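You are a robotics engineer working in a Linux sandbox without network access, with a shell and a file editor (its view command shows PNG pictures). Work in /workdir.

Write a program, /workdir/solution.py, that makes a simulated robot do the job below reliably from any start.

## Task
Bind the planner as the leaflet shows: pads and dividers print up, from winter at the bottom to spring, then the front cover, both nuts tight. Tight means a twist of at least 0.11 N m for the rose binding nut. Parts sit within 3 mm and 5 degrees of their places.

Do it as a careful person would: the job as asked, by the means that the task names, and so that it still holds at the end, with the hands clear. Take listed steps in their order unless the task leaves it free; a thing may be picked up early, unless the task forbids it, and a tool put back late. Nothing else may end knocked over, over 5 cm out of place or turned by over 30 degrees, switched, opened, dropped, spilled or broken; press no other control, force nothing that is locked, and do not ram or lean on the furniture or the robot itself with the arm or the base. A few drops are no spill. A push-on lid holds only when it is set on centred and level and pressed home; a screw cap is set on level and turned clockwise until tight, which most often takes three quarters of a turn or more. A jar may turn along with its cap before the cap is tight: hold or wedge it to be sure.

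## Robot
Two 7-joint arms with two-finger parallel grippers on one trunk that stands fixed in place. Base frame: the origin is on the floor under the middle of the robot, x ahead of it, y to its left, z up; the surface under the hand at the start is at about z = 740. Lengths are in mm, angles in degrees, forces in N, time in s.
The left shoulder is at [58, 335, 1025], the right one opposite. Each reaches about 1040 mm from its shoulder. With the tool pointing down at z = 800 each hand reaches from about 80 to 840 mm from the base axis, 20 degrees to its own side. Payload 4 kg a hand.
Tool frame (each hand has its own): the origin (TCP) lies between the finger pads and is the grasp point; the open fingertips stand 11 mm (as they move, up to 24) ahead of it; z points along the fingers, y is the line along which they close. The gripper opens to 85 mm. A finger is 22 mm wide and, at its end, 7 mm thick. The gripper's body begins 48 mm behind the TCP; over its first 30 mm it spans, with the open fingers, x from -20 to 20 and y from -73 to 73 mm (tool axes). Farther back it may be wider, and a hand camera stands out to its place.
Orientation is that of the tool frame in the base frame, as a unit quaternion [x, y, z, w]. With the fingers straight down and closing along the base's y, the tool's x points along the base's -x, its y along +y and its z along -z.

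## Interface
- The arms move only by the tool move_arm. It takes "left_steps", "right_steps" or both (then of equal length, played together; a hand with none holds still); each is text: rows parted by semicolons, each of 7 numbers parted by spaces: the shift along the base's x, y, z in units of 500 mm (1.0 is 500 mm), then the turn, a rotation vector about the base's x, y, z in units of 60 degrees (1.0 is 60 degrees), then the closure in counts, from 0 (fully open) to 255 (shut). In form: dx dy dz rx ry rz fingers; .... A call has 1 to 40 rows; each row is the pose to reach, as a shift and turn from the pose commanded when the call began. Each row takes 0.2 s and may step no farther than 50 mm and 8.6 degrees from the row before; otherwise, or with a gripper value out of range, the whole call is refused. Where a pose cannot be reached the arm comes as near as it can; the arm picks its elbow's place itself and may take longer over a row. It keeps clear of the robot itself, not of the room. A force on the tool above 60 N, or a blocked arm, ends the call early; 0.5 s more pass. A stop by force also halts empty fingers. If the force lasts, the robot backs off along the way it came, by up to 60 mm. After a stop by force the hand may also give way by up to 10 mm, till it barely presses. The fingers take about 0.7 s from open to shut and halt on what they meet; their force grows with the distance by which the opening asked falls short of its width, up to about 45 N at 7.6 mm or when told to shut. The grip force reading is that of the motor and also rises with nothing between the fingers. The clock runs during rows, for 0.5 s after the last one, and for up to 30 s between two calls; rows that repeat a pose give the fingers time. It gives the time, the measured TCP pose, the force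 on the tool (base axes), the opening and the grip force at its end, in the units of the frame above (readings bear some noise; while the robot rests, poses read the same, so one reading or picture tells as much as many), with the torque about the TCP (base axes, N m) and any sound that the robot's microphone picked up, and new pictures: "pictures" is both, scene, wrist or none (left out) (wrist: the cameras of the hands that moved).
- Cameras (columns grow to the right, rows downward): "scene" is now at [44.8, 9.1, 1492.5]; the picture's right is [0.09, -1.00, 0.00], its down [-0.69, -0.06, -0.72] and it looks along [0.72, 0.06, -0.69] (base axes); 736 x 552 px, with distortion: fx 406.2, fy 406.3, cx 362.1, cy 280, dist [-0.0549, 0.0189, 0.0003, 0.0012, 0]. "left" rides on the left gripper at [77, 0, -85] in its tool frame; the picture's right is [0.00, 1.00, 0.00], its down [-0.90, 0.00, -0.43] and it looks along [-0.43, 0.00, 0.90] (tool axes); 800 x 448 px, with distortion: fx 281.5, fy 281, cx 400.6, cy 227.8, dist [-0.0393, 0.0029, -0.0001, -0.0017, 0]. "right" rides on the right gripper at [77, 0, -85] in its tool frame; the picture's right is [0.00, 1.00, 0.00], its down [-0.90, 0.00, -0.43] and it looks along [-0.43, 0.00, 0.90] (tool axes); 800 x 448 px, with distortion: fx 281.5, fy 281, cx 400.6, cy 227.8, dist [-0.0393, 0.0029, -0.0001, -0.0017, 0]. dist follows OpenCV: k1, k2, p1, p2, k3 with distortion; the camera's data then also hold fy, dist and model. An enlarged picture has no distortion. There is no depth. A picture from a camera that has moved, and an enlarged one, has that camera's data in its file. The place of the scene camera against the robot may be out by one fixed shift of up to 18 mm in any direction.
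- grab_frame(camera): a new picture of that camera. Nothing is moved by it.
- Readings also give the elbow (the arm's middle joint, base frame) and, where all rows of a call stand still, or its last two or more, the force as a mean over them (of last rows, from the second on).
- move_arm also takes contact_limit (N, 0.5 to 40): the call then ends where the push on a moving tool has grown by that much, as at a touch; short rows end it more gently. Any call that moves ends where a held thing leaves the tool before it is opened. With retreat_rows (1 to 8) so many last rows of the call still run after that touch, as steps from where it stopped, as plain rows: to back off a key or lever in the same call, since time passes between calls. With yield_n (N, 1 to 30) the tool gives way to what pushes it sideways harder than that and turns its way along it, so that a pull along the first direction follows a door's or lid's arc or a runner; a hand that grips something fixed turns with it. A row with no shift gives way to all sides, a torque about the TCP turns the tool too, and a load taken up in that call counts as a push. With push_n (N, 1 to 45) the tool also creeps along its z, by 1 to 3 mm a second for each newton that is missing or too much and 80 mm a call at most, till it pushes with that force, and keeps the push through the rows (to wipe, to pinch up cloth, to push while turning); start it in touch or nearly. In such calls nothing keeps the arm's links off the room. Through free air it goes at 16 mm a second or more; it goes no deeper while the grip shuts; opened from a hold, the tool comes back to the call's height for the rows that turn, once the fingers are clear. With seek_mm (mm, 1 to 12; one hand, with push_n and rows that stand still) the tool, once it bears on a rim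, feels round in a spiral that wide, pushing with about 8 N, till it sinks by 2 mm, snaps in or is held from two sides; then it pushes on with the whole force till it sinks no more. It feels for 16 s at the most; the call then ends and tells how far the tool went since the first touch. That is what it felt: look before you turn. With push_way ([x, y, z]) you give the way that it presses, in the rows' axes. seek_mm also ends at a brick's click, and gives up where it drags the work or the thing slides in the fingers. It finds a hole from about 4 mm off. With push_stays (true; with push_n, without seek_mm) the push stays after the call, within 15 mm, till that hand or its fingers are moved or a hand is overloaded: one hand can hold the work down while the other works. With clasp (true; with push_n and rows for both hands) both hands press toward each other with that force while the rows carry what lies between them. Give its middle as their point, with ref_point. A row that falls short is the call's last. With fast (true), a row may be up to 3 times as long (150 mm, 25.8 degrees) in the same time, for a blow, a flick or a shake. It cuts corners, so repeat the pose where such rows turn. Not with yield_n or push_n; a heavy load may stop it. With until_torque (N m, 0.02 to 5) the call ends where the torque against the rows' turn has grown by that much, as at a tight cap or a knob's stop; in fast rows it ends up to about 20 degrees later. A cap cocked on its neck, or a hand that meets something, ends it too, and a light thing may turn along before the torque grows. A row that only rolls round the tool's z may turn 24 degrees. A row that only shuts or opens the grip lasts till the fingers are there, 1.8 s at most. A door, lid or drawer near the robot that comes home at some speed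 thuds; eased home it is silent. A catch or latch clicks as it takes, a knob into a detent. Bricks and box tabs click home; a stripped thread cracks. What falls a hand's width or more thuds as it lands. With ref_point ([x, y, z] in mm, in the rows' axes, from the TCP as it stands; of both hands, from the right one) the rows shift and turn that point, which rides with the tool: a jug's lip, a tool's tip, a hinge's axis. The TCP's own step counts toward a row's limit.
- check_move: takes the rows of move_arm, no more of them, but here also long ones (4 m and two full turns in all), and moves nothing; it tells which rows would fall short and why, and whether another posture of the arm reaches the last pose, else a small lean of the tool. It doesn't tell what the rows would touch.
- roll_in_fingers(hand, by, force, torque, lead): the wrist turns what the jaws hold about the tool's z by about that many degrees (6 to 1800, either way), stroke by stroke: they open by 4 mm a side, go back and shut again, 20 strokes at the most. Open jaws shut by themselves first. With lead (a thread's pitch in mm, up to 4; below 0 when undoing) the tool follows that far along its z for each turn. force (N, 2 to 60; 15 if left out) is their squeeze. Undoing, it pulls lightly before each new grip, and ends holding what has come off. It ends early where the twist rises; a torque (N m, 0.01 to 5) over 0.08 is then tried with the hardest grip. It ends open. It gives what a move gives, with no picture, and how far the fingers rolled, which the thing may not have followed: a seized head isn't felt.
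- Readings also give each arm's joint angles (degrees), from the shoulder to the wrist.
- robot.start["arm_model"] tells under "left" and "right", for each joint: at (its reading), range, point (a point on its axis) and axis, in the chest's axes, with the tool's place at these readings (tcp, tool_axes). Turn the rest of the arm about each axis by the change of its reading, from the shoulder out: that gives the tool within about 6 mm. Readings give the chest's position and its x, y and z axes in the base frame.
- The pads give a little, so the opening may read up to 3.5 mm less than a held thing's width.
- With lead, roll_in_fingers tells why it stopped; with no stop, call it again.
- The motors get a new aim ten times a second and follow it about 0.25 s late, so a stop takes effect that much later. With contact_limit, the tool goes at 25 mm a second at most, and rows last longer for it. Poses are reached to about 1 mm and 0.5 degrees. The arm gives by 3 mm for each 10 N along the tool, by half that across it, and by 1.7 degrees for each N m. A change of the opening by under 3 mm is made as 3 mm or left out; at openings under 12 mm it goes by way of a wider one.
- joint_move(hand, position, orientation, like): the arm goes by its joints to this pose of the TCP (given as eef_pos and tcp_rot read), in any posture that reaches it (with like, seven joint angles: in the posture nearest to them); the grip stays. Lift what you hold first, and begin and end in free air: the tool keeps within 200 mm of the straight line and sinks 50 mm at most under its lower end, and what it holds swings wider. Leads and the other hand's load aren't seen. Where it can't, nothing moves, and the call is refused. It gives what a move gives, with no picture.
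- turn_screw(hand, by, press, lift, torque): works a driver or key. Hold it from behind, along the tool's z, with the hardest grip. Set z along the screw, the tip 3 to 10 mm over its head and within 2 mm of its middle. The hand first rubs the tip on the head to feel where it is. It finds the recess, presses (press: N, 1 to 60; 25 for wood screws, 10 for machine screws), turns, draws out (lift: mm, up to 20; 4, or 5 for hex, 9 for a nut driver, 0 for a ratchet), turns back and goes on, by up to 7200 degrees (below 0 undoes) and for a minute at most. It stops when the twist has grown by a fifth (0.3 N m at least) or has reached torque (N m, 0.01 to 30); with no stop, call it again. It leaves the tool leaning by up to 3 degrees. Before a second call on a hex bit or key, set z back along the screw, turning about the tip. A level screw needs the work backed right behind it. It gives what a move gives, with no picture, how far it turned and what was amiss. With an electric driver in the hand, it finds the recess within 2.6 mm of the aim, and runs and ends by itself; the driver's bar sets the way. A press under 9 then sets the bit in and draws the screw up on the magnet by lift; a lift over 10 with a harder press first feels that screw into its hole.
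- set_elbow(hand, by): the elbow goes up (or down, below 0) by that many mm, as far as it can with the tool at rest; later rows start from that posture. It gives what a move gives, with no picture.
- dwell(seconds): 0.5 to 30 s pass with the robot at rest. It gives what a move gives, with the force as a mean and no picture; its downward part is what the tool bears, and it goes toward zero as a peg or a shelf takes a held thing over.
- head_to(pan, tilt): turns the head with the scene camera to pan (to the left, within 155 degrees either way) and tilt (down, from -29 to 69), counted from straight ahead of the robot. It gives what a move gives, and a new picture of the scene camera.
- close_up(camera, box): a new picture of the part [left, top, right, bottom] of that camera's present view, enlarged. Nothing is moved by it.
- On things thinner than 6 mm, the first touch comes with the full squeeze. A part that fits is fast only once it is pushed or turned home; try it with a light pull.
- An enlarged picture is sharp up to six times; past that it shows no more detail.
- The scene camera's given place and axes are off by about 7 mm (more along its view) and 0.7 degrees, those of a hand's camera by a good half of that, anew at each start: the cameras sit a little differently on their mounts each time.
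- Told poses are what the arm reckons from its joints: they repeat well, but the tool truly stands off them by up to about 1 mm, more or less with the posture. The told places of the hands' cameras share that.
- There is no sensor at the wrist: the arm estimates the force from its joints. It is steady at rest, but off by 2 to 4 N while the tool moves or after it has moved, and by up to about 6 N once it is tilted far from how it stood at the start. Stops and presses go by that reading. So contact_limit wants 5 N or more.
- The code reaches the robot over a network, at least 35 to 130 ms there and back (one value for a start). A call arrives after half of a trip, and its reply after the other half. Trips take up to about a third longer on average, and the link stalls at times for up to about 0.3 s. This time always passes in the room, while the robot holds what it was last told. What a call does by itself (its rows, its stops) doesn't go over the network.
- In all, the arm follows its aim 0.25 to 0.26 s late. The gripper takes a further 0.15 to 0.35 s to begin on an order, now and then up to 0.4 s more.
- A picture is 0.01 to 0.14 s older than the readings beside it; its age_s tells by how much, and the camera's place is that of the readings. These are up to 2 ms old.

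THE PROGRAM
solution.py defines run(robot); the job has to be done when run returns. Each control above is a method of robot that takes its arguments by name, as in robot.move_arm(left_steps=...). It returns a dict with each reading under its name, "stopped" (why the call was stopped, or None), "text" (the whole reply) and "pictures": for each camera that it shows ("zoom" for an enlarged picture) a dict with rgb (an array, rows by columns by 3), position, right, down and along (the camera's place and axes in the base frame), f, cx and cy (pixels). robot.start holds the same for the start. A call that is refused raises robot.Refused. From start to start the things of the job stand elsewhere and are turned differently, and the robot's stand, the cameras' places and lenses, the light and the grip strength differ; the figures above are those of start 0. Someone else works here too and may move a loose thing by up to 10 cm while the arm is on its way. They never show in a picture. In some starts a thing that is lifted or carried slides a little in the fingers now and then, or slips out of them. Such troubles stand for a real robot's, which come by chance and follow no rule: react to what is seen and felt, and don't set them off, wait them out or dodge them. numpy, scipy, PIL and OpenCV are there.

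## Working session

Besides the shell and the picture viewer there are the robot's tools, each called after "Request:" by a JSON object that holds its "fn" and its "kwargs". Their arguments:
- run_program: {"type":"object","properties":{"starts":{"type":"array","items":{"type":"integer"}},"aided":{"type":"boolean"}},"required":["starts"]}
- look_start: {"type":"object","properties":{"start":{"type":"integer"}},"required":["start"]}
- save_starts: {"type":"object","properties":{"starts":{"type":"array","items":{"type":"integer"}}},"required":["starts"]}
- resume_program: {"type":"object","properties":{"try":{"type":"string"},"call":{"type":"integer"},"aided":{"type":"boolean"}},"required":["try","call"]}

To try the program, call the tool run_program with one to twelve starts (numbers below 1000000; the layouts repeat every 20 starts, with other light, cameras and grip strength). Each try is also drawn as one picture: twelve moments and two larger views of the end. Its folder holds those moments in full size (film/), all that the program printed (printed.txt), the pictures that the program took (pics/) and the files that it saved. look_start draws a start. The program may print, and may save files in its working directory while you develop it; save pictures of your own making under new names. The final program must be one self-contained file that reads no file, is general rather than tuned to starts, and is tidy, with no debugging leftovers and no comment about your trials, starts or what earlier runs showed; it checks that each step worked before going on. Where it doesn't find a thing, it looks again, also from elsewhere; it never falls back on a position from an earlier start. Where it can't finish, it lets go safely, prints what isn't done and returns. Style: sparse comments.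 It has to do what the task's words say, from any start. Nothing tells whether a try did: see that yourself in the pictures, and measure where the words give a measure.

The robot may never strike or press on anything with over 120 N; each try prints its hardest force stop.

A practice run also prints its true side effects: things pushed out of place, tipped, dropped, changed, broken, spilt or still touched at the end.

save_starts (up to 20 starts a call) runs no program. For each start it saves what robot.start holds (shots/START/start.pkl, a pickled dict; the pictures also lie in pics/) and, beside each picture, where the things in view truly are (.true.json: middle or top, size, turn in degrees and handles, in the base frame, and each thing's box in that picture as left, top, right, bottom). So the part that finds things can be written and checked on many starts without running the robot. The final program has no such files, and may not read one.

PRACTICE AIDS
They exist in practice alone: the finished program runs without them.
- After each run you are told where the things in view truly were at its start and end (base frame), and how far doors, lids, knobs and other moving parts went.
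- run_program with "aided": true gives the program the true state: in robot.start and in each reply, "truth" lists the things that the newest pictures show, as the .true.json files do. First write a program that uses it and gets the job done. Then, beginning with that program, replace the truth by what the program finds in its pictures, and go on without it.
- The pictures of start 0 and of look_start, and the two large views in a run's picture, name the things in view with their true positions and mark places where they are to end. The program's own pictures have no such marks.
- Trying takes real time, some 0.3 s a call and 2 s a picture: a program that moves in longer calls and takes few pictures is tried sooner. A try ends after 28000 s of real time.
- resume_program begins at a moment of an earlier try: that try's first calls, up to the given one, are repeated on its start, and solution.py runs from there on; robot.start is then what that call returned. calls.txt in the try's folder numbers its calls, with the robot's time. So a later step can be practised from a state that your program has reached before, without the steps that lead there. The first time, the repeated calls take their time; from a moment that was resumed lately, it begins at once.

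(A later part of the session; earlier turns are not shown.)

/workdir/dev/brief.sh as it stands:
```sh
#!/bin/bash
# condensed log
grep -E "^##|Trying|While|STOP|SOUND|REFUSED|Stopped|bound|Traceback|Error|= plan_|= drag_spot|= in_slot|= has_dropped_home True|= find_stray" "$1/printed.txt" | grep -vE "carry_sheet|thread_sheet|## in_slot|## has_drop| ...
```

```bash
cd /workdir; sed -n 1080,1400p dev/sol.py
```

```text
            poses.append((at, turn(heading(out + 90), -pitch) @ leaning(0, across)))
        final = self.sheet_pose(sheet, hold, self.post(0) + 16 * Z)
        arm.go(*poses, (final[0] + 55 * Z, final[1]), final)
        self.check_hold(arm, sheet.thick, sheet.name)

    def thread_sheet(self, sheet, arm, hold):
        """Lines the holes up with the posts under the other hand's camera, lowers the sheet and lets go."""
        watcher = self.other(arm)
        self.watch_posts(watcher)
        tips = self.tips[watcher]
        a, b = self.tilt(sheet)[:, 1], -self.tilt(sheet)[:, 0]
        face = sheet.thick / 2 * Z
        low = np.r_[tips.mean(0)[:2], max(self.stack_top + (6 if sheet.thick > 3 else 3.5), TABLE + 56)] + face
        for attempt in range(4):
            hold = self.line_up(arm, watcher, sheet, hold)
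            arm.feel(*self.sheet_pose(sheet, hold, low), step=3)
            self.check_hold(arm, sheet.thick, sheet.name)
            rise = sheet_rise(watcher.zoom(self.post(0) - 20 * X, 105), sheet, low + face, a, b)
            if -6 < rise < POST_TOP - 1 - (low + face)[2] and arm.at[2] < self.sheet_pose(sheet, hold, low)[0][2] + 4:
                break
            arm.go(self.sheet_pose(sheet, hold, np.r_[low[:2], POST_TOP + 10]), step=8, settle=1)
        else:
            raise Retry("the %s does not go onto the posts" % sheet.name)
        arm.grip(sheet.thick + 9)
        arm.shift(-45 * a, step=8)
        if not self.lies_on_stack(sheet, watcher):
            raise Retry("the %s does not lie on the stack" % sheet.name)

    def lies_on_stack(self, sheet, watcher):
        top = np.r_[self.tips[watcher].mean(0)[:2], self.stack_top + sheet.thick]
        flat = heading(self.jig_yaw), heading(self.jig_yaw + 90)
        view = watcher.zoom(self.post(0) - 20 * X, 105)
        return -5 < sheet_rise(view, sheet, top, *flat) < POST_TOP - 1 - top[2] and shows_print(view, top, *flat)

    def line_up(self, arm, watcher, sheet, hold):
        """Centres the holes just above the tips; gives the hold as measured."""
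        tips = self.tips[watcher]
        goal = np.r_[tips.mean(0)[:2], POST_TOP + 4 + sheet.thick / 2]
        for attempt in range(6):
            self.check_hold(arm, sheet.thick, sheet.name)
            axes = arm.axes @ hold[1]
            a, b, face = axes[:, 1], -axes[:, 0], sheet.thick / 2 * axes[:, 2]
            view = watcher.zoom(self.post(0) - 20 * X, 105)
            holes = find_holes(view, arm.at + arm.axes @ hold[0] + face, a, b)
            if holes is None:
                arm.shift(np.array([-6, 4 * (-1) ** attempt, 0]), settle=1)
                continue
            middle = holes.mean(0)
            if not shows_print(view, middle, a, b):
                raise Retry("the %s shows no print" % sheet.name)
            skew = bearing(holes[1] - holes[0]) - bearing(tips[1] - tips[0])
            axes = turn(axes[:, 2], skew - bearing(b) + self.jig_yaw + 90) @ axes
            hold = arm.axes.T @ (middle - face - arm.at), arm.axes.T @ axes
            centred = np.linalg.norm(level(holes - tips), axis=1).max() < 0.7 + 0.15 * attempt
            if centred and middle[2] < goal[2] + face[2] + 4:
                return hold
            arm.go(self.sheet_pose(sheet, hold, goal), step=10, settle=1)
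        if holes is None:
            raise Retry("the holes of the %s were not found" % sheet.name)
        return hold

    # ------------------------------------------------------------ a sheet that has slipped from the fingers

    def recover_sheet(self, sheet):
        """Slides the sheet until it can be gripped, passes it from hand to hand as needed, and places it."""
        last, stalls = np.zeros(3), 0
        for attempt in range(10):
            middle, axes = self.locate_sheet(sheet)
            last, stalls = middle, (stalls + 1) * (np.linalg.norm(middle - last) < 6)
            if self.has_dropped_home(sheet, middle, axes):
                return self.bound.append(sheet)
            near_tabs = clearance(plane(middle, *axes.T[:2], 75, 52, 6), [self.tab_box()]) < 6
            if self.tab_pressed and not near_tabs:
                # A load on a tab can lever the top sheet off the posts, so that one is seen to first.
                self.tab_pressed, self.strays[sheet] = False, sheet_box(sheet, middle, axes)
                return self.bound.pop()
            grip = self.plan_face_grip(sheet, middle, axes, 3 if axes[2, 2] > 0.6 and stalls < 3 else -4)
            if grip is None:
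                self.tab_pressed |= near_tabs and len(self.bound) > 1
                self.drag_sheet(sheet, middle, axes, stalls)
                continue
            arm, hold = grip.arm, self.lift_sheet(sheet, middle, self.read_sheet(sheet, middle, axes), grip)
            self.tab_pressed = False
            while not ready_to_thread(arm, sheet, hold):
                arm, hold = self.hand_over(sheet, arm, hold)
            return self.place_sheet(sheet, arm, hold)
        raise Retry("the %s could not be taken up" % sheet.name)

    def has_dropped_home(self, sheet, middle, axes):
        seat = np.r_[self.jig[:2], self.stack_top + sheet.thick / 2]
        if np.linalg.norm(middle - seat) > 4.5 or axes[2, 2] < 0.998:
            return False
        watcher = self.arms[int(self.jig[1] < 0)]
        self.watch_posts(watcher)
        home = self.lies_on_stack(sheet, watcher)
        self.withdraw(watcher)
        return home

    def locate_sheet(self, sheet):
        """Looks over the table; gives the sheet's middle and its axes, with z up and x along its long edges."""
        twins = [box for rack in self.racks for other in rack.slots for box in rack.boxes_of(other)
                 if other.colour == sheet.colour and other not in self.lifted]
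        self.strays.pop(sheet, None)
        twins += self.strays.values()
        low, high = np.r_[self.edge - 30, self.jig[1] - 480, TABLE - 2], self.jig + (110, 480, 110)
        views = []
        for spots in (((45, 0), (165, 150), (65, 320)), ((130, -60), (110, 230), (150, 380))):
            for arm in self.arms:
                views += [self.overview(arm, self.jig[1] + arm.side * out, self.edge + x) for x, out in spots]
                self.withdraw(arm)
            score, middle, axes = find_stray(views, sheet, low, high, twins, self.jig_boxes(), 2)
            if score > 0.35:
                break
        else:
            rack = self.rack_of(sheet)
            low, high = np.r_[rack.centre[:2] - (160, 200), low[2]], np.r_[rack.centre[:2] + (90, 200), high[2]]
            near = [view for view in views if abs(view.at[1] - rack.centre[1]) < 220]
            in_rack = find_stray(near, sheet, low, high, twins + self.jig_boxes(), self.jig_boxes(), 0.5)
            if in_rack[0] > score or self.on_stack(middle):
                score, middle, axes = in_rack
            if score < 0.12:
                raise Stuck("the %s is not on the table" % sheet.name)
        self.loose_nuts = [foot for score, foot in find_nuts(views, TABLE) if self.edge < foot[0] < self.jig[0]][:2]
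        axes = frame(axes[:, 2] * np.sign(axes[2, 2]), axes[:, 1])
        if (middle + outline(sheet)[0] @ axes.T)[:, 2].max() < TABLE + sheet.thick + 6:
            return np.r_[middle[:2], TABLE + sheet.thick / 2], turn(Z, bearing(axes[:, 0]))
        return middle - sheet.thick / 2 * axes[2, 2] * axes[:, 2], axes

    def read_sheet(self, sheet, middle, axes):
        """The same axes, turned so that y points to the holes and z out of the printed face.

        With its holes out of sight the sheet is taken to stand as it did in its rack; lining it up checks that.
        """
        for aside in (0, 70, -70, -400):
            spot = middle + 300 * level(axes[:, 2]) + aside * Y * (-1 if axes[1, 2] < 0 else 1)
            arm = self.arms[int(spot[1] < self.jig[1])]
            self.overview(arm, np.clip(spot[1], self.jig[1] - 380, self.jig[1] + 380), np.clip(spot[0], 540, 700))
            view = arm.zoom(middle, 190)
            self.withdraw(arm)
            up = axes[:, 2] * np.sign((view.at - middle) @ axes[:, 2])
            for a in (axes[:, 1], -axes[:, 1]):
                expected = middle + POST_AHEAD * a + sheet.thick / 2 * up
                holes, sight = find_holes(view, expected, a, np.cross(up, a)), unit(view.at - expected)
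                if holes is not None and np.linalg.norm(np.cross(holes.mean(0) - expected, sight)) < 8:
                    return frame(up if shows_print(view, expected, a, np.cross(up, a)) else -up, a)
        return self.rack_of(sheet).as_racked(axes)

    def face_grips(self, sheet, middle, axes):
        """Grips on the sheet's faces, each with a mark for how far it is from a plain one.

        A dipped hand reaches under the sheet with its lower finger, which lifts the edge as it closes.
        """
        half = np.array([sheet.length, sheet.depth, 0]) / 2
        stances = [(skew, 0, opening) for skew in (0, -22, 22, -45, 45) for opening in (LOOSE, 18)]
        stances += [(0, dip, 16) for dip in (7, 11, 15) if axes[2, 2] > 0.9]
        edges, depths = list(zip(*outline(sheet, count=5))), (0, 7)
        if axes[2, 2] < 0.6:
            racked = axes.T @ self.rack_of(sheet).as_racked(axes)
            edges, depths = edges + [(racked @ tab, -racked[:, 1]) for tab in tabs_of(sheet)], (0, 7, 11)
        for (edge, normal), (skew, dip, opening), side, shallow in product(edges, stances, (-1, 1), depths):
            way = turn(Z, skew) @ -normal
            point = edge + (3 + shallow * (1 - dip / 30) - abs(skew) / 9) * normal
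            if (np.abs(point + 14 * way) - half) @ np.abs(np.cross(Z, normal)) > -7:
                continue
            span = 2 * abs(normal @ half)
            pivot, swing = middle + axes @ (edge - span * normal), turn(axes @ np.cross(Z, way), dip)
            at, tool = pivot + swing @ (middle + axes @ point - pivot), swing @ axes @ frame(way, side * Z)
            opening += 2 * (span + TAB * (sheet in DIVIDERS)) * np.sin(np.radians(dip))
            for arm in self.arms if opening < 84 and tool[2, 2] < 0.3 else ():
                odd = np.linalg.norm(np.cross(point, way)) / 12 + shallow / 2 + dip / 10 + (side != arm.side)
                yield Grip(arm, at, tool, opening, pivot, swing), odd

    def plan_face_grip(self, sheet, middle, axes, least_room):
        """The best grip on the sheet's faces that has room and is in reach, or None."""
        table = Box(np.r_[self.edge + 500, 0, TABLE - 100], np.eye(3), np.array([500, 2000, 100]))
        boxes, options = self.obstacles() + [self.tab_box(), table, sheet_box(sheet, middle, axes)], []
        for grip, odd in self.face_grips(sheet, middle, axes):
            arm, at, tool = grip[:3]
            wrist = at - WRIST * tool[:, 2]
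            across = abs(wrapped(bearing(tool[:, 2]) - arm.facing(at))) * np.linalg.norm(tool[:2, 2])
            roll, outward = abs(wrapped(twist(tool) - arm.facing(at))), arm.side * arm.facing(wrist)
            if across > 60 or roll > 140 or outward > 14 or abs(wrist[1] - self.jig[1]) > 430:
                continue
            approach = at + np.array([0 * Z, -20 * tool[:, 2], -45 * tool[:, 2], 50 * Z - 45 * tool[:, 2]])
            closing = np.array([hand_points(grip.opening * share) for share in (1, 0.7, 0.4, 0.1)]) @ tool.T
            room = min(clearance(approach[:, None] + closing[0], boxes), clearance(at + closing, boxes[:-1]))
            if room > least_room and arm.reaches(at, tool):
                cramped = max(0, 340 - np.linalg.norm(level(wrist))) + 4 * max(0, outward + 5)
                odd += 6 * sum(np.linalg.norm(at - tried) < 20 for tried in self.missed)
                options.append((min(room, 9) - odd - cramped / 12 - across / 30 - roll / 90, grip))
        for _, grip in sorted(options, key=lambda option: -option[0])[:40]:
            if grip.arm.can_follow(self.way_to_grip(sheet, middle, axes, grip) + [(grip.at, grip.tool)]):
                return grip
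        return None

    def way_from_grip(self, sheet, middle, axes, grip):
        """Poses that lift the gripped sheet clear and let it hang over the free table."""
        arm, at, tool = grip[:3]
        held, centre = tool.T @ (middle - at), self.front(950)
        out, ahead, turned = arm.facing(centre), centre, tool
        if tool[2, 2] > -0.7:
            turned = turn(Z, out - bearing(tool[:, 2])) @ tool
            ahead = centre + max(0, 720 - np.linalg.norm(level(centre - arm.shoulder))) * heading(out)
        load = np.r_[hand_points(10) @ tool.T, middle - at + outline(sheet)[0] @ axes.T]
        for rise in range(90, 230, 20):
            up, ahead_at = at + rise * Z, ahead - turned @ held
            ahead_at[2] = max(ahead_at[2], up[2] - 20)
            if clearance(np.linspace(up, ahead_at, 12)[:, None] + load, self.obstacles()) > 15:
                break
        down = arm.hanging(centre + 70 * Z, twist(turned), 10)
        return [(up, tool), (ahead_at, turned), (centre - down @ held, down)]

    def way_to_grip(self, sheet, middle, axes, grip):
        (up, tool), ahead, hung = self.way_from_grip(sheet, middle, axes, grip)
        return [hung, ahead, (up - 45 * level(tool[:, 2]), tool), (grip.at - 45 * tool[:, 2], tool)]

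    def lift_sheet(self, sheet, middle, axes, grip):
        arm = grip.arm
        arm.opening = grip.opening
        self.missed.append(grip.at)
        arm.steer(*self.way_to_grip(sheet, middle, axes, grip))
        if arm.feel(grip.at, grip.tool) and np.linalg.norm(arm.at - grip.at) > 6:
            raise Retry("the fingers met something beside the %s" % sheet.name)
        arm.play([(grip.at, grip.tool, opening) for opening in np.arange(grip.opening, 12, -7)])
        self.pinch(arm, sheet)
        self.missed = []
        hold = holding((grip.pivot + grip.swing @ (middle - grip.pivot), grip.swing @ axes), (arm.at, arm.axes))
        up, ahead, hung = self.way_from_grip(sheet, middle, axes, grip)
        arm.steer(up, ahead)
        arm.raise_elbow()
        arm.steer(hung)
        self.check_hold(arm, sheet.thick, sheet.name)
        return hold

    def hand_over(self, sheet, giver, hold):
        """Passes the sheet to the other hand, which takes the edge opposite the holes if that is free."""
        taker = self.other(giver)
        given = POST_AHEAD * Y - hold[1].T @ hold[0], hold[1].T
        for way in (Y, X, -X, -Y):
            taken = face_grip(sheet, way, taker.side)
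            angle = wrapped(bearing(way) - bearing(given[1][:, 2]))
            hands = [at + hand_points(AJAR) @ axes.T for at, axes in (given, taken)]
            if abs(angle) > 60 and cdist(*hands).min() > 20:
                break
        pointing = turn(X, -giver.side * abs(angle) / 2) @ -Z
        axes = frame(giver.side * np.sign(angle) * X, pointing) @ frame(Z, unit(level(given[1][:, 2]))).T
        middle = self.front(np.interp(abs(angle), (90, 180), (900, 980)))
        (at, tool), (to, other_tool) = ((middle + axes @ at, axes @ tool) for at, tool in (given, taken))
        between = giver.hanging(middle + 70 * Z, (twist(giver.axes) + twist(tool)) / 2)
        giver.steer((middle + 20 * Z + between @ given[1].T @ given[0], between), (at, tool))
        self.check_hold(giver, sheet.thick, sheet.name)
        taker.opening = AJAR
        taker.steer(*((to - back * other_tool[:, 2], other_tool) for back in (90, 35)))
        if taker.feel(to, other_tool) and np.linalg.norm(taker.at - to) > 3:
            raise Retry("the hands did not meet on the %s" % sheet.name)
        self.pinch(taker, sheet)
        giver.grip(AJAR)
        giver.steer((at - 90 * tool[:, 2], tool))
        self.withdraw(giver)
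        return taker, holding((np.zeros(3), np.eye(3)), taken)

    def drag_risk(self, rim, normals, shift):
        """How hard a sheet with that rim would run into things, or sweep a nut off the table."""
        boxes, swept = self.obstacles(), rim + np.linspace(0, 1, 17)[:, None, None] * shift
        risk = 3 * max(0, min(0, clearance(rim, boxes)) - clearance(swept, boxes) - 2)
        for foot in self.loose_nuts:
            near = np.linalg.norm(level(swept - foot), axis=2) < NUT_RADIUS + 4
            hits = np.any(near & (swept[..., 2] < foot[2] + NUT_HEIGHT) & (normals @ shift > 0), 1)
            if hits.any():
                pushed = (1 - np.argmax(hits) / 16) * shift
                lost = foot[0] + pushed[0] < min(foot[0], self.edge + 35)
                risk += np.linalg.norm(pushed) / 6 + 100 * lost + 2 * max(0, 25 - clearance(foot + pushed + Z, boxes))
        return risk

    def plan_drag(self, sheet, middle, axes, stalls):
        """The shift that makes the sheet overhang the stack or the table, or takes it off what it leans on."""
        if self.on_stack(middle) and stalls < 4:
            return level(self.jig - (45 + 2 * stalls) * heading(self.jig_yaw) - middle)
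        goal, flat = self.edge + 16, lies_flat(middle, axes)
        rim, normals = (part @ axes.T for part in outline(sheet))
        lying = np.c_[rim[:, :2], np.full(len(rim), TABLE + 2)]
        nearest = goal if flat else min(middle[0] + 1, self.edge + 65)
        best, plan = np.inf, None
        for way in map(heading, range(0, 360, 15)):
            chance = 8 * min(stalls, 3) * self.rng.random()
            for length in ((goal - middle[0]) / min(way[0], -0.01), 45, 70, 95, 120):
                end = middle + length * way
                if not 4 + 20 * (stalls > 0) < length < 200 or end[0] < nearest - 2:
                    continue
                cost = self.drag_risk(middle + rim, normals, length * way) + chance
                cost += length / 40 + abs(end[1] - self.jig[1]) / 30 + (end[0] - goal) / 20 + 5 * (end[0] > goal + 1)
                cost += self.drag_risk(level(end) + lying, normals, (goal - end[0]) * X) / (3 if flat else 10)
                cost += max(0, 4 - clearance(level(end) + lying, self.obstacles()))
                if not flat:
                    cost -= min(length, 90) * (0.5 + 0.5 * way @ unit(level(axes[:, 2]) + 1e-6)) / 3
                if cost < best:
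                    best, plan = cost, length * way
        if best > 90:
            raise Stuck("there is no way to slide the %s clear" % sheet.name)
        return plan

    def drag_spot(self, sheet, middle, axes, shift, stalls):
        """Where to press for the drag: over what bears the sheet, so that it neither tips nor wedges."""
        if lies_flat(middle, axes):
            return middle + 12 * X
        face = plane(middle, axes[:, 0], axes[:, 1], sheet.length / 2 - 12, sheet.depth / 2 - 10, 3).reshape(-1, 3)
        if stalls % 3 == 2:
            return self.rng.choice(face[face[:, 0] > min(middle[0], self.edge + 20)])
        if self.on_stack(middle):
            aim = middle + np.clip(self.post(0)[0] - 22 - middle[0], 0, 18) * X
            return face[np.argmin(np.linalg.norm(level(face - aim), axis=1))]
        borne = face[distances(face - sheet.thick / 2 * Z, self.obstacles()) < 5]
        if not len(borne):
            downhill = unit(np.cross(axes[:, 2], np.cross(axes[:, 2], Z)) + 1e-9)
            return middle + downhill * (25 * (middle[0] > self.edge + 50) if axes[2, 2] > 0.96 else -25)
        along = (borne - middle) @ unit(shift) if axes[2, 2] > 0.98 else 3 * borne[:, 2]
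        return borne[np.argmin(along + np.linalg.norm(np.cross(borne - middle, unit(shift)), axis=1) / 3)]

    def drag_sheet(self, sheet, middle, axes, stalls):
        """Slides the sheet under the shut fingertips; after drags that stalled, it tries other ways and spots."""
        shift = self.plan_drag(sheet, middle, axes, stalls)
```

```bash
cd /workdir; sed -n 1400,1700p dev/sol.py; cat dev/e14.py; cat dev/dbg.py
```

```text
        shift = self.plan_drag(sheet, middle, axes, stalls)
        spot = self.drag_spot(sheet, middle, axes, shift, stalls) + sheet.thick / 2 * Z
        hand, options = hand_points(0), []
        boxes = self.obstacles() + [sheet_box(sheet, middle, axes)]
        for arm, swing in product(self.arms, range(-90, 91, 30)):
            farthest = max(spot, spot + shift, key=lambda place: np.linalg.norm(place - arm.shoulder))
            tool = arm.hanging(farthest + 70 * Z, arm.facing(spot) + swing)
            at = spot - FINGERTIP * tool[:, 2]
            room = min(clearance(at + hand[hand[:, 2] < -20] @ tool.T, boxes),
                       clearance(np.linspace(at, at + shift, 8)[:, None] + hand[hand[:, 2] < 0] @ tool.T, boxes[:-1]))
            strain = np.linalg.norm(at - arm.shoulder) / 100 + max(map(arm.overreach, (at[1], at[1] + shift[1])))
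            options.append((min(room, 20) - abs(swing) / 30 - strain, arm, at, tool))
        _, arm, at, tool = max(options, key=lambda option: option[0])
        arm.opening = SHUT
        arm.go((np.r_[at[:2], max(at[2] + 60, 930)], tool), (at + 25 * Z, tool), settle=2)
        arm.feel(at - 8 * Z, tool, limit=6)
        rows = arm.path([(arm.at, tool)] * 3 + [(arm.at + shift, tool)], 4 if lies_flat(middle, axes) else 2)
        arm.play(rows, push_n=10, push_way=[0, 0, -1])
        arm.shift(40 * Z, step=15)
        self.withdraw(arm)

    # ------------------------------------------------------------ nuts

    def room(self, points, foot):
        """Least distance of the points from whatever stands round a nut at `foot`."""
        nuts = [block(nut, 0, 11, 11, nut[2] + 20) for nut in self.loose_nuts if np.linalg.norm(nut - foot) > 15]
        return clearance(points, [box for box in self.obstacles() + nuts if TABLE + box.half[2] > foot[2] + 2])

    def plan_grip(self, arm, foot, leans, yaws=None):
        """The roomiest grip on a nut at `foot`, as (clearance, lean, yaw, back), or None."""
        points, facing = hand_points(LOOSE), arm.facing(foot)
        best, plan = -np.inf, None
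        for lean in leans:
            span = 40 if lean > 20 else 90
            for yaw in facing + np.arange(-span, span + 1, 10) if yaws is None else yaws:
                for back in (2.5,) if lean > 20 else (7, 11, 16):
                    at, axes = nut_grip(foot, lean, yaw, back)
                    if abs(yaw - facing) > span or not (arm.reaches(at, axes) and arm.reaches(at + 60 * Z, axes)):
                        continue
                    room = self.room(at + points @ axes.T, foot)
                    merit = min(room, 9) - abs(yaw - facing) / 30 - abs(back - 11) / 10
                    if merit > best:
                        best, plan = merit, (room, lean, yaw, back)
        return plan

    def free_spot(self, arm, lean):
        """A clear place on the table where the arm can let go of a nut at that lean, and the yaw for it."""
        best, found = 3.0, None
        for x in self.edge + np.array([65, 90, 115]):
            for y in self.jig[1] + np.arange(-150, 151, 30):
                foot = np.array([x, y, TABLE])
                room = self.room(foot[None] + 5 * Z, foot - 20 * Z)
                plan = self.plan_grip(arm, foot, [lean], arm.facing(foot) + np.array([0, -30, 30, -60, 60]))
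                if plan and plan[0] > 3 and min(room, 90) - abs(y - self.jig[1]) / 20 > best:
                    best, found = min(room, 90) - abs(y - self.jig[1]) / 20, (foot, plan[2])
        return found

    def stroke(self, arm):
        """The lean at which the arm can swing round its post, and the yaws where a stroke begins and ends."""
        post = self.post(arm.side)
        facing = arm.facing(post)
        for half in (42, 34, 26):
            for lean in range(30, 47):
                if arm.reaches(*nut_grip(post + 4 * Z, lean, facing + half)):
                    return lean, facing + half, facing - half
        raise Stuck("the %s post is out of reach" % arm.name)

    def search_nuts(self, arm):
        """Places where a loose nut seems to lie, the likeliest first."""
        for x, offsets in ((600, (90, -20)), (680, (300, 160)), (680, (-220, -100))):
            viewer = arm if offsets[0] > 0 else self.other(arm)
            views = [self.overview(viewer, self.jig[1] + arm.side * out, x) for out in offsets]
            if viewer is not arm:
                self.withdraw(viewer)
            spots = []
            for floor in (TABLE, self.stack_top):
                for score, foot in find_nuts(views, floor):
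                    local = np.abs((foot - self.jig) @ turn(Z, self.jig_yaw))
                    on_jig = local[0] < 70 and local[1] < 93
                    on_post = min(np.linalg.norm(level(foot - self.post(side))) for side in (-1, 1)) < 10
                    if on_jig == (floor > TABLE) and not on_post and self.edge < foot[0] < self.jig[0] + 70:
                        spots.append((score, foot))
            spots.sort(key=lambda spot: -spot[0])
            self.loose_nuts = [foot for score, foot in spots if score > 0.7][:2]
            yield from sorted(self.loose_nuts, key=lambda foot: -arm.side * foot[1])
            yield from [foot for score, foot in spots if score <= 0.7][:2]

    def inspect_nut(self, arm, foot):
        """Looks straight down on the place; gives the nut with the way its bore faces, or None."""
        for attempt in range(3):
            yaw = arm.facing(foot)
            above = np.r_[foot[:2], max(foot[2] + 215, self.stack_top + 150)]
            arm.aim(above - 10 * heading(yaw), leaning(36, yaw))
            near = [spot for score, spot in find_nuts([arm.look()], foot[2])
                    if np.linalg.norm(spot - foot) < (125 if score > 0.75 else 15) and spot[0] > self.edge]
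            if not near:
                return None
            seen = min(near, key=lambda spot: np.linalg.norm(spot - foot))
            moved, foot = np.linalg.norm(seen - foot) > 15, seen
            if not moved:
                break
        view = arm.zoom(foot + 10 * Z, 48)
        face = find_nut_face(view, foot + NUT_HEIGHT * Z, 8)
        if face is not None:
            floor = face[2] - NUT_HEIGHT if face[2] > foot[2] + NUT_HEIGHT + 5 else foot[2]
            return Nut(np.r_[face[:2], floor], Z if shows_bore(view, face, X, Y) else -Z)
        found = find_nut_on_edge(view, foot + NUT_RADIUS * Z)
        if found is None:
            return None
        middle, axis = found
        axis = axis * np.sign(axis @ heading(yaw))
        arm.aim(above - 100 * axis, leaning(36, (yaw + bearing(axis)) / 2))
        near_face = middle - NUT_HEIGHT / 2 * axis
        toward = shows_bore(arm.zoom(near_face, 48), near_face, np.cross(Z, axis), Z)
        return Nut(middle - NUT_RADIUS * Z, -axis if toward else axis)

    def pick_nut(self, arm, foot, plan):
        at, axes = nut_grip(foot, *plan[1:])
        arm.opening = LOOSE
        arm.go((np.r_[at[:2], max(at[2] + 60, self.stack_top + 35)], axes), (at + 22 * Z, axes), settle=1)
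        if arm.feel(at, axes, limit=7) and arm.at[2] > at[2] + 2:
            raise Retry("the fingers met something above the nut")
        arm.grip(SHUT)
        if not self.holds(arm, 2 * NUT_RADIUS):
            arm.grip(LOOSE)
            raise Retry("the fingers did not close on the nut")

    def lift_nut(self, arm):
        arm.go((np.r_[arm.at[:2], self.stack_top + 48], arm.axes), step=20)
        self.check_hold(arm, 2 * NUT_RADIUS, "nut")

    def rearrange_nut(self, first, nut):
        """Sets a nut down on a clear spot, tipped toward lying on its bore where it does not yet."""
        on_edge = abs(nut.bore[2]) < 0.5
        for tip in ((60, 0) if on_edge else (74, 0) if nut.bore[2] > 0 else (0,)):
            for arm in (first, self.other(first)):
                yaws, way = None, 1
                if on_edge:
                    way = np.sign(nut.bore @ heading(arm.facing(nut.foot)))
                    yaws = [bearing(way * nut.bore)]
                plan = self.plan_grip(arm, nut.foot, [50 if way > 0 else -10] if tip else [0, 10, 20, 35], yaws)
                spot = plan and plan[0] > 0 and self.free_spot(arm, plan[1] - way * tip)
                if spot:
                    if arm is not first:
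                        self.withdraw(first)
                    self.move_nut(arm, nut, plan, leaning(plan[1] - way * tip, spot[1]), spot[0])
                    self.withdraw(arm)
                    return spot[0]
        raise Retry("there is no room to take the nut")

    def move_nut(self, arm, nut, plan, axes, spot):
        self.pick_nut(arm, nut.foot, plan)

        def half_height(bore):
            return NUT_HEIGHT / 2 * abs(bore[2]) + NUT_RADIUS * np.linalg.norm(level(bore))

        held = arm.axes.T @ (nut.foot + half_height(nut.bore) * Z - arm.at)
        height = max(half_height(axes @ arm.axes.T @ nut.bore), -((hand_points(23) - held) @ axes[2]).min())
        at = spot + (height + 1.5) * Z - axes @ held
        self.lift_nut(arm)
        arm.go((np.r_[at[:2], arm.at[2]], axes), (at + 12 * Z, axes), step=30)
        self.check_hold(arm, 2 * NUT_RADIUS, "nut")
        arm.feel(at, axes, limit=6)
        arm.grip(28.0)
        arm.grip(LOOSE)
        arm.shift(60 * Z, step=20)

    def fetch_nut(self, arm, lean):
        """Takes a nut that lies on its bore, at the lean that the post needs."""
        for foot in self.search_nuts(arm):
            for attempt in range(6):
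                nut = self.inspect_nut(arm, foot)
                if nut is None:
                    break
                self.loose_nuts = [other for other in self.loose_nuts if np.linalg.norm(other - nut.foot) > 15]
                plan = self.plan_grip(arm, nut.foot, [lean]) if nut.bore[2] < -0.5 else None
                if plan and plan[0] > 2.5:
                    self.pick_nut(arm, nut.foot, plan)
                    return nut
                foot = self.rearrange_nut(arm, nut)
        raise Retry("no loose nut was found")

    def fit_nut(self, arm):
        if arm not in self.capped:
            self.hover(arm, self.post(arm.side))
            face = self.face_on_post(arm, self.post(arm.side), POST_TOP - 2)
            self.capped[arm] = self.mount_nut(arm) if face is None else np.r_[face[:2], POST_TOP]
        self.tighten_nut(arm, self.capped[arm])

    def hover(self, arm, tip):
        """Brings the open fingers just above where a nut on that post would be."""
        at, axes = nut_grip(tip + 13 * Z, *self.stroke(arm)[:2])
        arm.opening = LOOSE
        arm.go((at + 25 * Z, axes), (at, axes), settle=2)

    def mount_nut(self, arm):
        """Sets a nut on the arm's post and keeps hold of it; gives the post's tip."""
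        lean, start, _ = self.stroke(arm)
        nut = self.fetch_nut(arm, lean)
        held = arm.axes.T @ (nut.foot + NUT_HEIGHT * Z - arm.at)
        self.lift_nut(arm)
        axes, ahead, tip = leaning(lean, start), heading(start), self.post(arm.side)
        for attempt in range(4):
            beside = tip - 23 * ahead + (NUT_HEIGHT + 7) * Z - axes @ held
            arm.go((beside + 12 * Z, axes), (beside, axes), step=30, settle=2)
            self.check_hold(arm, 2 * NUT_RADIUS, "nut")
            view = arm.zoom(tip - 15 * ahead + 10 * Z, 50)
            face, seen = find_nut_face(view, arm.at + arm.axes @ held, 9), find_tip(view, self.post(arm.side))
            if face is None or seen is None:
                continue
            held, tip = arm.axes.T @ (face - arm.at), seen
            for height in (4, 2.5):
                arm.go((tip + (NUT_HEIGHT + height) * Z - axes @ held, axes), step=10, settle=1)
            arm.shift(-7 * Z, step=1.5, settle=1)
            self.check_hold(arm, 2 * NUT_RADIUS, "nut")
            face = find_nut_face(arm.zoom(tip + 10 * Z, 40), arm.at + arm.axes @ held, 6)
            if face is None or np.linalg.norm(level(face - tip)) < 1.6:
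                return tip
            arm.shift(10 * Z, step=5)
        self.set_nut_aside(arm, lean, held)
        raise Retry("the nut did not go onto the post")

    def set_nut_aside(self, arm, lean, held):
        spot = self.free_spot(arm, lean)
        if spot:
            axes = leaning(lean, spot[1])
            at = spot[0] + (NUT_HEIGHT + 8) * Z - axes @ held
            arm.go((np.r_[at[:2], arm.at[2] + 10], axes), (at, axes), step=30)

    @staticmethod
    def face_on_post(arm, tip, foot):
        for half_width, lower in ((40, 0), (60, 4)):
            face = find_nut_face(arm.zoom(tip, half_width), np.r_[tip[:2], foot - lower + NUT_HEIGHT], 5)
            if face is not None and np.linalg.norm(level(face - tip)) < 3.5:
                return face
        return None

    def nut_level(self, arm, tip, guess):
        """Height of the underside of the nut on that post."""
        face = self.face_on_post(arm, tip, guess)
        if face is None:
            del self.capped[arm]
            raise Retry("the %s nut is not on its post" % arm.name)
        return face[2] - NUT_HEIGHT

    def tighten_nut(self, arm, tip):
        """Turns the nut clockwise in strokes until it is down and stays put under the full grip."""
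        lean, start, end = self.stroke(arm)
        yaws = np.linspace(start, end, 12)
        seat, foot, levels = self.stack_top, POST_TOP - 2, []

        def row(yaw, height, opening):
            return (*nut_grip(np.r_[tip[:2], max(height, seat + 0.5)], lean, yaw), opening)

        if arm.opening != SHUT:
            self.hover(arm, tip)
            foot = self.nut_level(arm, tip, foot)
            arm.feel(*row(start, foot, LOOSE)[:2])
        for count in range(80):
            braced = arm.opening == SHUT
            at, axes = arm.commanded if braced else row(start, foot, SHUT)[:2]
            grip = [] if braced else [(at, axes, LOOSE), (at, axes, SHUT)]
            press = 2.5 * (foot > POST_TOP - 3 and not braced)
            spins = [turn(Z, yaw - start) for yaw in yaws[1:]]
            if arm.play(grip + [(tip + spin @ (at - tip) - press * Z, spin @ axes, SHUT) for spin in spins], braced):
                raise Retry("a stroke on the %s nut was stopped" % arm.name)
            gripped = self.holds(arm, 2 * NUT_RADIUS)
            foot -= THREAD_PITCH * (start - end) / 360
            back = [(*arm.commanded, LOOSE)] + [row(yaw, foot, LOOSE) for yaw in yaws[-2::-1]]
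            if arm.play(back + back[-1:], braced=True):
                raise Retry("the fingers caught on the %s nut" % arm.name)
            if count % 4 == 0 or not gripped:
                foot = self.nut_level(arm, tip, max(foot, seat))
                if not gripped:
                    raise Retry("the fingers did not close on the %s nut" % arm.name)
                levels.append(foot)
                if len(levels) > 2 and np.ptp(levels[-3:]) < (start - end) / 100 and foot < seat + 4.5:
                    arm.shift(45 * Z, step=15)
                    return self.withdraw(arm)
        raise Stuck("the %s nut does not come down" % arm.name)


def run(robot):
    job = Job(robot)
    try:
        job.work()
        print("The planner is bound.")
    except Stuck as trouble:
        with suppress(Stuck):
            job.clear_hands()
        print("Stopped: %s. Not done: %s." % (trouble, ", ".join(job.to_do)))


def run(robot):
    robot = _Robot(robot)
    job = Job(robot)
    rng = np.random.default_rng(int(np.asarray(robot.start["pictures"]["scene"]["rgb"]).sum()) + SEED)
    plan = {a.name: [int(rng.integers(*ROWS)) for _ in range(DROPS)] for a in job.arms}
    fetch = Job.fetch_nut
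    def nuts(): return [(t["centre"], t["tilt"]) for t in robot.truth or [] if t["name"] == "rose binding nut"]
    def fetch_nut(self, arm, lean):
        if max(a.reply["clock"] for a in self.arms) > LIMIT: raise Stuck("test time is up")
        nut = fetch(self, arm, lean)
        if plan[arm.name]:
            row = plan[arm.name].pop(); play, left = arm.play, [row]
            def cut(rows, *a, **k):
                n = left[0]; left[0] -= len(rows)
                if n >= len(rows): return play(rows, *a, **k)
                print("## DROP nut row", row, "at", rows[n][0])
                del arm.play
                play(rows[:n] + [(p, r, 30) for p, r, _ in rows[n:n + 3]])
                raise Retry("dropped on purpose")
            arm.play = cut
        return nut
    Job.fetch_nut = fetch_nut
    inspect = Job.inspect_nut
    def inspect_nut(self, arm, foot):
        r = inspect(self, arm, foot); print("## seen", r and (r.foot, r.bore), "TRUTH", nuts()); return r
    Job.inspect_nut = inspect_nut
    def tighten_nut(self, arm, tip):
        print("## ON POST", arm.name, nuts()); arm.grip(LOOSE); arm.shift(45 * Z); self.withdraw(arm)
    Job.tighten_nut = tighten_nut
    try:
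        job.persist(job.survey)
        while len(job.bound) < COUNT:
            job.persist(job.bind, ORDER[len(job.bound)])
        for arm in job.arms:
            job.persist(job.fit_nut, arm, tries=DROPS + 4)
        print("## ALL DONE")
    except Stuck as e:
        print("Stopped:", e)
    finally: print(" " * 2500)


# ======== development logging
import time as _time, traceback as _tb
np.set_printoptions(precision=2, suppress=True, linewidth=250)
_N = [0]
def _short(v):
    if isinstance(v, (tuple, list)) and not hasattr(v, "_fields"): return "(" + ", ".join(_short(x) for x in list(v)[:5]) + ")"
    if isinstance(v, dict): return "{..}"
    if isinstance(v, (float, np.floating)): return "%.2f" % v
    if isinstance(v, Grip): return "%s at %s z %s y %s open %.0f dip %.0f" % (v.arm.name, v.at, v.tool[:, 2], v.tool[:, 1], v.opening, np.linalg.norm(turn_between(np.eye(3), v.swing)))
    if isinstance(v, Sheet): return v.name
    if isinstance(v, Arm): return v.name
    if isinstance(v, np.ndarray): return str(v).replace("\n", "")
    if isinstance(v, (Job, Rack, View)): return "-"
    return str(v)
def _wrap(f, name, before=False):
    def g(*a, **k):
        if before: print("##", name, _short(a[1:]))
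        r = f(*a, **k)
        if not before or r is not None: print("   =", name, _short(r))
        return r
    return g
for _n in "find_jig calibrate find_slots find_edge find_holes find_tip sheet_rise shows_print find_nuts find_nut_face shows_bore find_nut_on_edge find_stray find_table_edge".split():
    globals()[_n] = _wrap(globals()[_n], _n)
for _n in "survey bind mount_nut tighten_nut nut_level inspect_nut pick_nut rearrange_nut clear_hands refind_rack free_spot has_dropped_home in_slot read_sheet plan_face_grip lift_sheet hand_over plan_drag drag_spot".split():
    if hasattr(Job, _n): setattr(Job, _n, _wrap(getattr(Job, _n), _n, _n != "nut_level"))
class _Robot:
    def __init__(s, r): s._r = r; s.start = r.start; s.Refused = r.Refused
    def __getattr__(s, n):
        f = getattr(s._r, n)
        def g(**k):
            try: r = f(**k)
            except s.Refused as e: print("REFUSED", n, e); raise
            _N[0] += 1
            h = k.get("hand") or ("left" if "left_steps" in k else "right" if "right_steps" in k else None)
            if n == "check_move": print("%3d check" % _N[0], h, r["text"][:200].replace("\n", " "))
            elif h:
                g_ = lambda key: np.array(r[h + "_" + key])
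                print("%3d t=%.1f %s %s p%s e%.0f q%s F%s T%s w%.1f g%.0f %s" % (_N[0], r["clock"], n[:4], h[0], g_("eef_pos"), g_("elbow")[1], g_("joint angles").round().astype(int), g_("wrist_force"), g_("ft_torque"), g_("gripper_width"), g_("finger_force"), "STOP " + r["stopped"] if r["stopped"] else ""))
                for line in r["text"].splitlines():
                    if any(w in line for w in ("heard", "sound", "crack", "thud", "click")): print("   SOUND", line)
            else: print("%3d pic %s %s" % (_N[0], n, k.get("camera")))
            s.truth = r.get("truth") or getattr(s, "__dict__").get("truth")
            if isinstance(s.truth, dict): s.truth = s.truth["things"]
            return r
        return g
_calibrate = calibrate
def calibrate(views, eyes, *a):
    r = _calibrate(views, eyes, *a)
    print("EYES", [(e.mount.round(3).tolist(), e.gain.round(3).tolist()) for e in eyes]); return r
_run = run
def run(robot): _run(_Robot(robot))

_finish = _run
def run(robot):
    try: _finish(_Robot(robot))
    finally: print(" " * 2500)
```

```bash
cd /workdir; grep -n "inspect_nut (right, \[ 734.5" runs/027_start12/printed.txt | head -2; awk '/inspect_nut \(right, \[ 734.5/{c++} c==1' runs/027_start12/printed.txt | head -30 | cut -c1-220; ls runs/027_start12/pics | tail -5; echo; dev/brief.sh runs/027_start13 200 | tail -40; tail -60 runs/027_start19/printed.txt | cut -c1-200
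```

```text
579:## inspect_nut (right, [ 734.5 -165.   740. ])
648:## inspect_nut (right, [ 734.5 -165.   740. ])
## inspect_nut (right, [ 734.5 -165.   740. ])
371 t=639.0 move r p[ 712.7 -170.6  845.6] e-270 q[13 43  0 97  1  4  0] F[-1.8  0.2  1.2] T[-0.12  0.08 -0.33] w85.3 g0 
372 pic grab_frame right
   = find_nuts ((0.76, [ 940. -153.  740.]), (0.56, [ 733.  -160.5  740. ]), (0.50, [845.5 169.5 740. ]))
373 pic close_up right
   = find_nut_face None
   = find_nut_on_edge None
## seen None TRUTH [([806.0, 59.0, 821.0], 0), ([733.0, -162.0, 752.0], 90)]
374 t=641.5 move r p[ 651.8 -280.2 1008.4] e-306 q[10 23  6 92  0 38 -5] F[-1.7 -1.6  0.7] T[0.11 0.05 0.21] w85.3 g0 
375 pic grab_frame right
376 t=643.4 move r p[ 651.8 -140.4 1008.7] e-237 q[ 30  27  11  84   7  43 -26] F[-2.8 -0.4  1.1] T[ 0.03 -0.4  -0.03] w85.3 g0 
377 pic grab_frame right
   = find_nuts ((0.69, [ 733.  -160.5  740. ]), (0.60, [703.   31.5 740. ]), (0.53, [940.  33. 740.]), (0.49, [838. 111. 740.]), (0.42, [ 940. -150.  740.]))
   = find_nuts ((0.93, [809.5  64.5 809. ]), (0.61, [940. -21. 809.]), (0.57, [698.5 -10.5 809. ]), (0.49, [547. -48. 809.]), (0.43, [547.  160.5 809. ]))
## inspect_nut (right, [ 733.  -160.5  740. ])
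378 t=645.7 move r p[ 711.6 -166.   845.2] e-273 q[12 43 -2 97  8  5 -7] F[-2.4 -2.3  0.4] T[ 0.2  -0.07  0.08] w85.3 g0 
379 pic grab_frame right
   = find_nuts ((0.76, [ 940. -153.  740.]), (0.60, [ 733.  -160.5  740. ]), (0.44, [845.5 166.5 740. ]), (0.44, [865. 189. 740.]), (0.40, [695.5  60.  740. ]))
380 pic close_up right
   = find_nut_face None
   = find_nut_on_edge None
## seen None TRUTH [([806.0, 59.0, 821.0], 0), ([733.0, -162.0, 752.0], 90)]
## inspect_nut (right, [698.5 -10.5 809. ])
381 t=648.0 move r p[678.8 -20.9 910.3] e-231 q[23 39 -5 89  9 16 -7] F[-2.7 -0.9  0.8] T[-0.07 -0.01 -0.21] w85.3 g0 
382 pic grab_frame right
   = find_nuts ((0.98, [809.5  61.5 809. ]), (0.64, [700.    1.5 809. ]), (0.59, [940.  -13.5 809. ]), (0.51, [563.5 106.5 809. ]), (0.48, [ 940.  -112.5  809. ]))
383 pic close_up right
   = find_nut_face None
   = find_nut_on_edge None
## seen None TRUTH [([806.0, 59.0, 821.0], 0), ([733.0, -162.0, 752.0], 90)]
538_zoom.png
540_right.json
540_right.png
541_zoom.json
541_zoom.png

## inspect_nut (right, [668.5 -55.5 740. ])
## seen (([666.84, -54.71, 740. ]), ([-0., -0., -1.])) TRUTH [([667.0, -55.0, 746.0], 0), ([806.0, 9.0, 821.0], 0)]
## pick_nut (right, [666.84 -54.71 740. ], (9.95, 30, 4.72, 2.50))
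## DROP nut row 6 at [699.22 -66.45 858.69]
Trying again: dropped on purpose
 SOUND heard: thud
 SOUND heard: thud
## mount_nut (right)
## inspect_nut (right, [695.5 -48. 809. ])
## seen None TRUTH [([378.0, -564.0, 13.0], 90), ([806.0, 9.0, 821.0], 0)]
## inspect_nut (right, [700. -63. 809.])
## seen None TRUTH [([378.0, -564.0, 13.0], 90), ([806.0, 9.0, 821.0], 0)]
## inspect_nut (right, [701.5 -34.5 809. ])
## seen None TRUTH [([378.0, -564.0, 13.0], 90), ([806.0, 9.0, 821.0], 0)]
Trying again: no loose nut was found
## mount_nut (right)
## inspect_nut (right, [695.5 -46.5 809. ])
## seen None TRUTH [([378.0, -564.0, 13.0], 90), ([806.0, 9.0, 821.0], 0)]
## inspect_nut (right, [700. -64.5 809. ])
## seen None TRUTH [([378.0, -564.0, 13.0], 90), ([806.0, 9.0, 821.0], 0)]
## inspect_nut (right, [701.5 -33. 809. ])
## seen None TRUTH [([378.0, -564.0, 13.0], 90), ([806.0, 9.0, 821.0], 0)]
Trying again: no loose nut was found
## mount_nut (right)
## inspect_nut (right, [695.5 -48. 809. ])
## seen None TRUTH [([378.0, -564.0, 13.0], 90), ([806.0, 9.0, 821.0], 0)]
## inspect_nut (right, [700. -63. 809.])
## seen None TRUTH [([378.0, -564.0, 13.0], 90), ([806.0, 9.0, 821.0], 0)]
## inspect_nut (right, [700. -34.5 809. ])
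## seen None TRUTH [([378.0, -564.0, 13.0], 90), ([806.0, 9.0, 821.0], 0)]
Trying again: no loose nut was found
## mount_nut (right)
## inspect_nut (right, [695.5 -46.5 809. ])
## seen None TRUTH [([378.0, -564.0, 13.0], 90), ([806.0, 9.0, 821.0], 0)]
## inspect_nut (right, [700. -64.5 809. ])
## seen None TRUTH [([378.0, -564.0, 13.0], 90), ([806.0, 9.0, 821.0], 0)]
## inspect_nut (right, [701.5 -33. 809. ])
## seen None TRUTH [([378.0, -564.0, 13.0], 90), ([806.0, 9.0, 821.0], 0)]
Trying again: no loose nut was found
Stopped: no loose nut was found
## inspect_nut (right, [853.  21. 809.])
400 t=656.4 move r p[832.7  11.5 910.4] e-201 q[22 59 -5 47  5 39 -2] F[2.5 0.  1.2] T[ 0.23  0.53 -0.05] w85.1 g0 
401 pic grab_frame right
   = find_nuts ((0.86, [848.5  21.  809. ]), (0.79, [857.5 115.5 809. ]), (0.61, [634. 234. 809.]), (0.48, [638.5 211.5 809. ]))
402 pic close_up right
   = find_nut_face None
   = find_nut_on_edge None
## seen None TRUTH [([856.0, 109.0, 821.0], 0), ([850.0, 20.0, 819.0], 25)]
403 t=659.2 move r p[ 651.7 -229.1 1008.2] e-286 q[ 17  24   6  90   5  39 -15] F[ 2.8 -0.3  1. ] T[ 0.26  0.42 -0.05] w85.1 g0 
404 pic grab_frame right
405 t=661.1 move r p[ 652.1  -88.6 1008.6] e-216 q[ 34  30   9  80  11  46 -33] F[2.7 0.2 0. ] T[ 0.07  0.32 -0.24] w85.1 g0 
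406 pic grab_frame right
   = find_nuts ((0.49, [890.5  46.5 740. ]), (0.48, [899.5 160.5 740. ]), (0.48, [760.   79.5 740. ]), (0.46, [901. 195. 740.]), (0.45, [892.  81. 740.]))
   = find_nuts ((0.96, [853.   22.5 809. ]), (0.94, [860.5 115.5 809. ]), (0.60, [745.  39. 809.]), (0.41, [469.  -22.5 809. ]))
## inspect_nut (right, [745.  39. 809.])
407 t=663.3 move r p[725.6  27.9 910.6] e-210 q[24 46 -7 74 11 25 -8] F[ 2.3 -0.5  0.5] T[ 0.17  0.33 -0.19] w85.1 g0 
408 pic grab_frame right
   = find_nuts ((0.97, [860.5 114.  809. ]), (0.96, [853.   19.5 809. ]), (0.66, [749.5  52.5 809. ]), (0.55, [940. 153. 809.]), (0.46, [613.  148.5 809. ]))
409 pic close_up right
   = find_nut_face None
   = find_nut_on_edge None
## seen None TRUTH [([856.0, 109.0, 821.0], 0), ([850.0, 20.0, 819.0], 25)]
410 t=665.3 move l p[ 652.   290.8 1009. ] e340 q[ -2  23  -9  92  10  38 -12] F[-2.1 -0.3 -0.6] T[-0.02 -0.24 -0.03] w85.1 g0 
411 pic grab_frame left
412 t=667.2 move l p[ 652.2  170.5 1008.4] e283 q[ 16  26  -5  86  17  43 -30] F[-1.9  0.4 -1.9] T[-0.01 -0.38 -0.01] w85.1 g0 
413 pic grab_frame left
414 t=669.8 join l p[ 589.8  280.6 1010.1] e338 q[ -1  33 -10  69   6  79  -9] F[-1.3  0.3 -1.4] T[ 0.08 -0.29  0.01] w85.1 g0 
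   = find_nuts ((0.50, [901.   94.5 740. ]), (0.48, [899.5  64.5 740. ]), (0.45, [890.5 -13.5 740. ]))
   = find_nuts ((0.96, [850.   19.5 809. ]), (0.94, [860.5 106.5 809. ]), (0.58, [745.  66. 809.]), (0.43, [580.  84. 809.]))
## inspect_nut (right, [850.   19.5 809. ])
415 t=671.6 move r p[828.9  10.  909.9] e-209 q[21 58 -8 48  9 37 -4] F[2.6 0.2 0.4] T[ 0.22  0.24 -0.02] w85.1 g0 
416 pic grab_frame right
   = find_nuts ((0.86, [848.5  21.  809. ]), (0.80, [857.5 115.5 809. ]), (0.54, [632.5 231.  809. ]), (0.48, [638.5 202.5 809. ]))
417 pic close_up right
   = find_nut_face [849.24  19.2  816.19]
   = shows_bore False
   = inspect_nut Nut(foot=array([849.24,  19.2 , 809.  ]), bore=array([-0., -0., -1.]))
## seen (array([849.24,  19.2 , 809.  ]), array([-0., -0., -1.])) TRUTH [([856.0, 109.0, 821.0], 0), ([850.0, 20.0, 819.0], 25)]
## pick_nut (right, [849.24  19.2  809.  ], (3.07, 42, 54.12, 2.50))
418 t=673.8 move r p[843.6  11.7 856.9] e-307 q[  4  71 -37  42  10  39  41] F[1.7 1.3 0.6] T[ 0.06  0.28 -0.16] w33.9 g0 
419 t=675.3 move r p[843.1  10.7 836. ] e-308 q[  4  73 -37  41  10  38  42] F[2.3 1.5 0.8] T[ 0.06  0.36 -0.06] w33.9 g0 
420 t=676.5 move r p[843.   10.7 835.8] e-308 q[  4  73 -37  41  10  38  42] F[2.4 1.6 0.9] T[ 0.04  0.37 -0.06] w22.4 g27 
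421 t=677.7 move r p[843.7  10.7 857.6] e-306 q[  4  72 -37  40   9  40  41] F[2.5 1.2 0.3] T[ 0.    0.25 -0.03] w22.4 g27 
422 t=679.1 move r p[837.3   1.7 850.4] e-323 q[  2  73 -40  40   9  42  48] F[ 1.6  0.4 -0.4] T[ 0.11  0.38 -0.03] w22.4 g27 
423 pic close_up right
   = find_nut_face [843.47  10.45 834.59]
   = find_tip [855.93  30.77 817.  ]
424 t=680.5 move r p[850.3  21.8 848.3] e-294 q[  6  76 -40  31   9  47  48] F[ 1.6  0.  -0.9] T[ 0.39  0.29 -0.06] w22.4 g27 
425 t=681.5 move r p[850.1  22.7 847.5] e-295 q[  6  76 -40  31   9  47  48] F[0.9 1.  0.2] T[ 0.08  0.21 -0.17] w22.4 g27 
426 t=683.3 move r p[850.3  22.7 842.5] e-296 q[  6  76 -40  32   9  46  48] F[1.1 2.2 3.2] T[-0.03  0.21  0.02] w22.4 g26 
427 pic close_up right
   = find_nut_face [856.06  32.03 825.9 ]
   = mount_nut [855.93  30.77 817.  ]
## ON POST right [([856.0, 109.0, 821.0], 0), ([857.0, 32.0, 826.0], 26)]
428 t=684.5 move r p[850.2  22.6 840.4] e-296 q[  6  77 -40  32   9  46  48] F[1.1 1.4 0.1] T[ 0.14  0.11 -0.24] w33.6 g0 
429 t=685.6 move r p[849.9  22.  885.6] e-292 q[  6  74 -40  29   8  50  46] F[ 1.3  1.3 -1.5] T[ 0.19  0.08 -0.19] w33.6 g0 
430 t=687.1 move r p[803.4   1.6 960.1] e-333 q[  1  61 -40  46   7  47  43] F[1.8 1.3 0. ] T[ 0.11  0.4  -0.08] w33.6 g0 
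431 t=690.4 join r p[ 589.5 -280.  1010. ] e-339 q[ -1  33 -11  69   6  79 -10] F[ 1.7 -0.1  1.2] T[ 0.25  0.3  -0.06] w33.6 g0 
## ALL DONE
                                                                                                                                                                                                        
```

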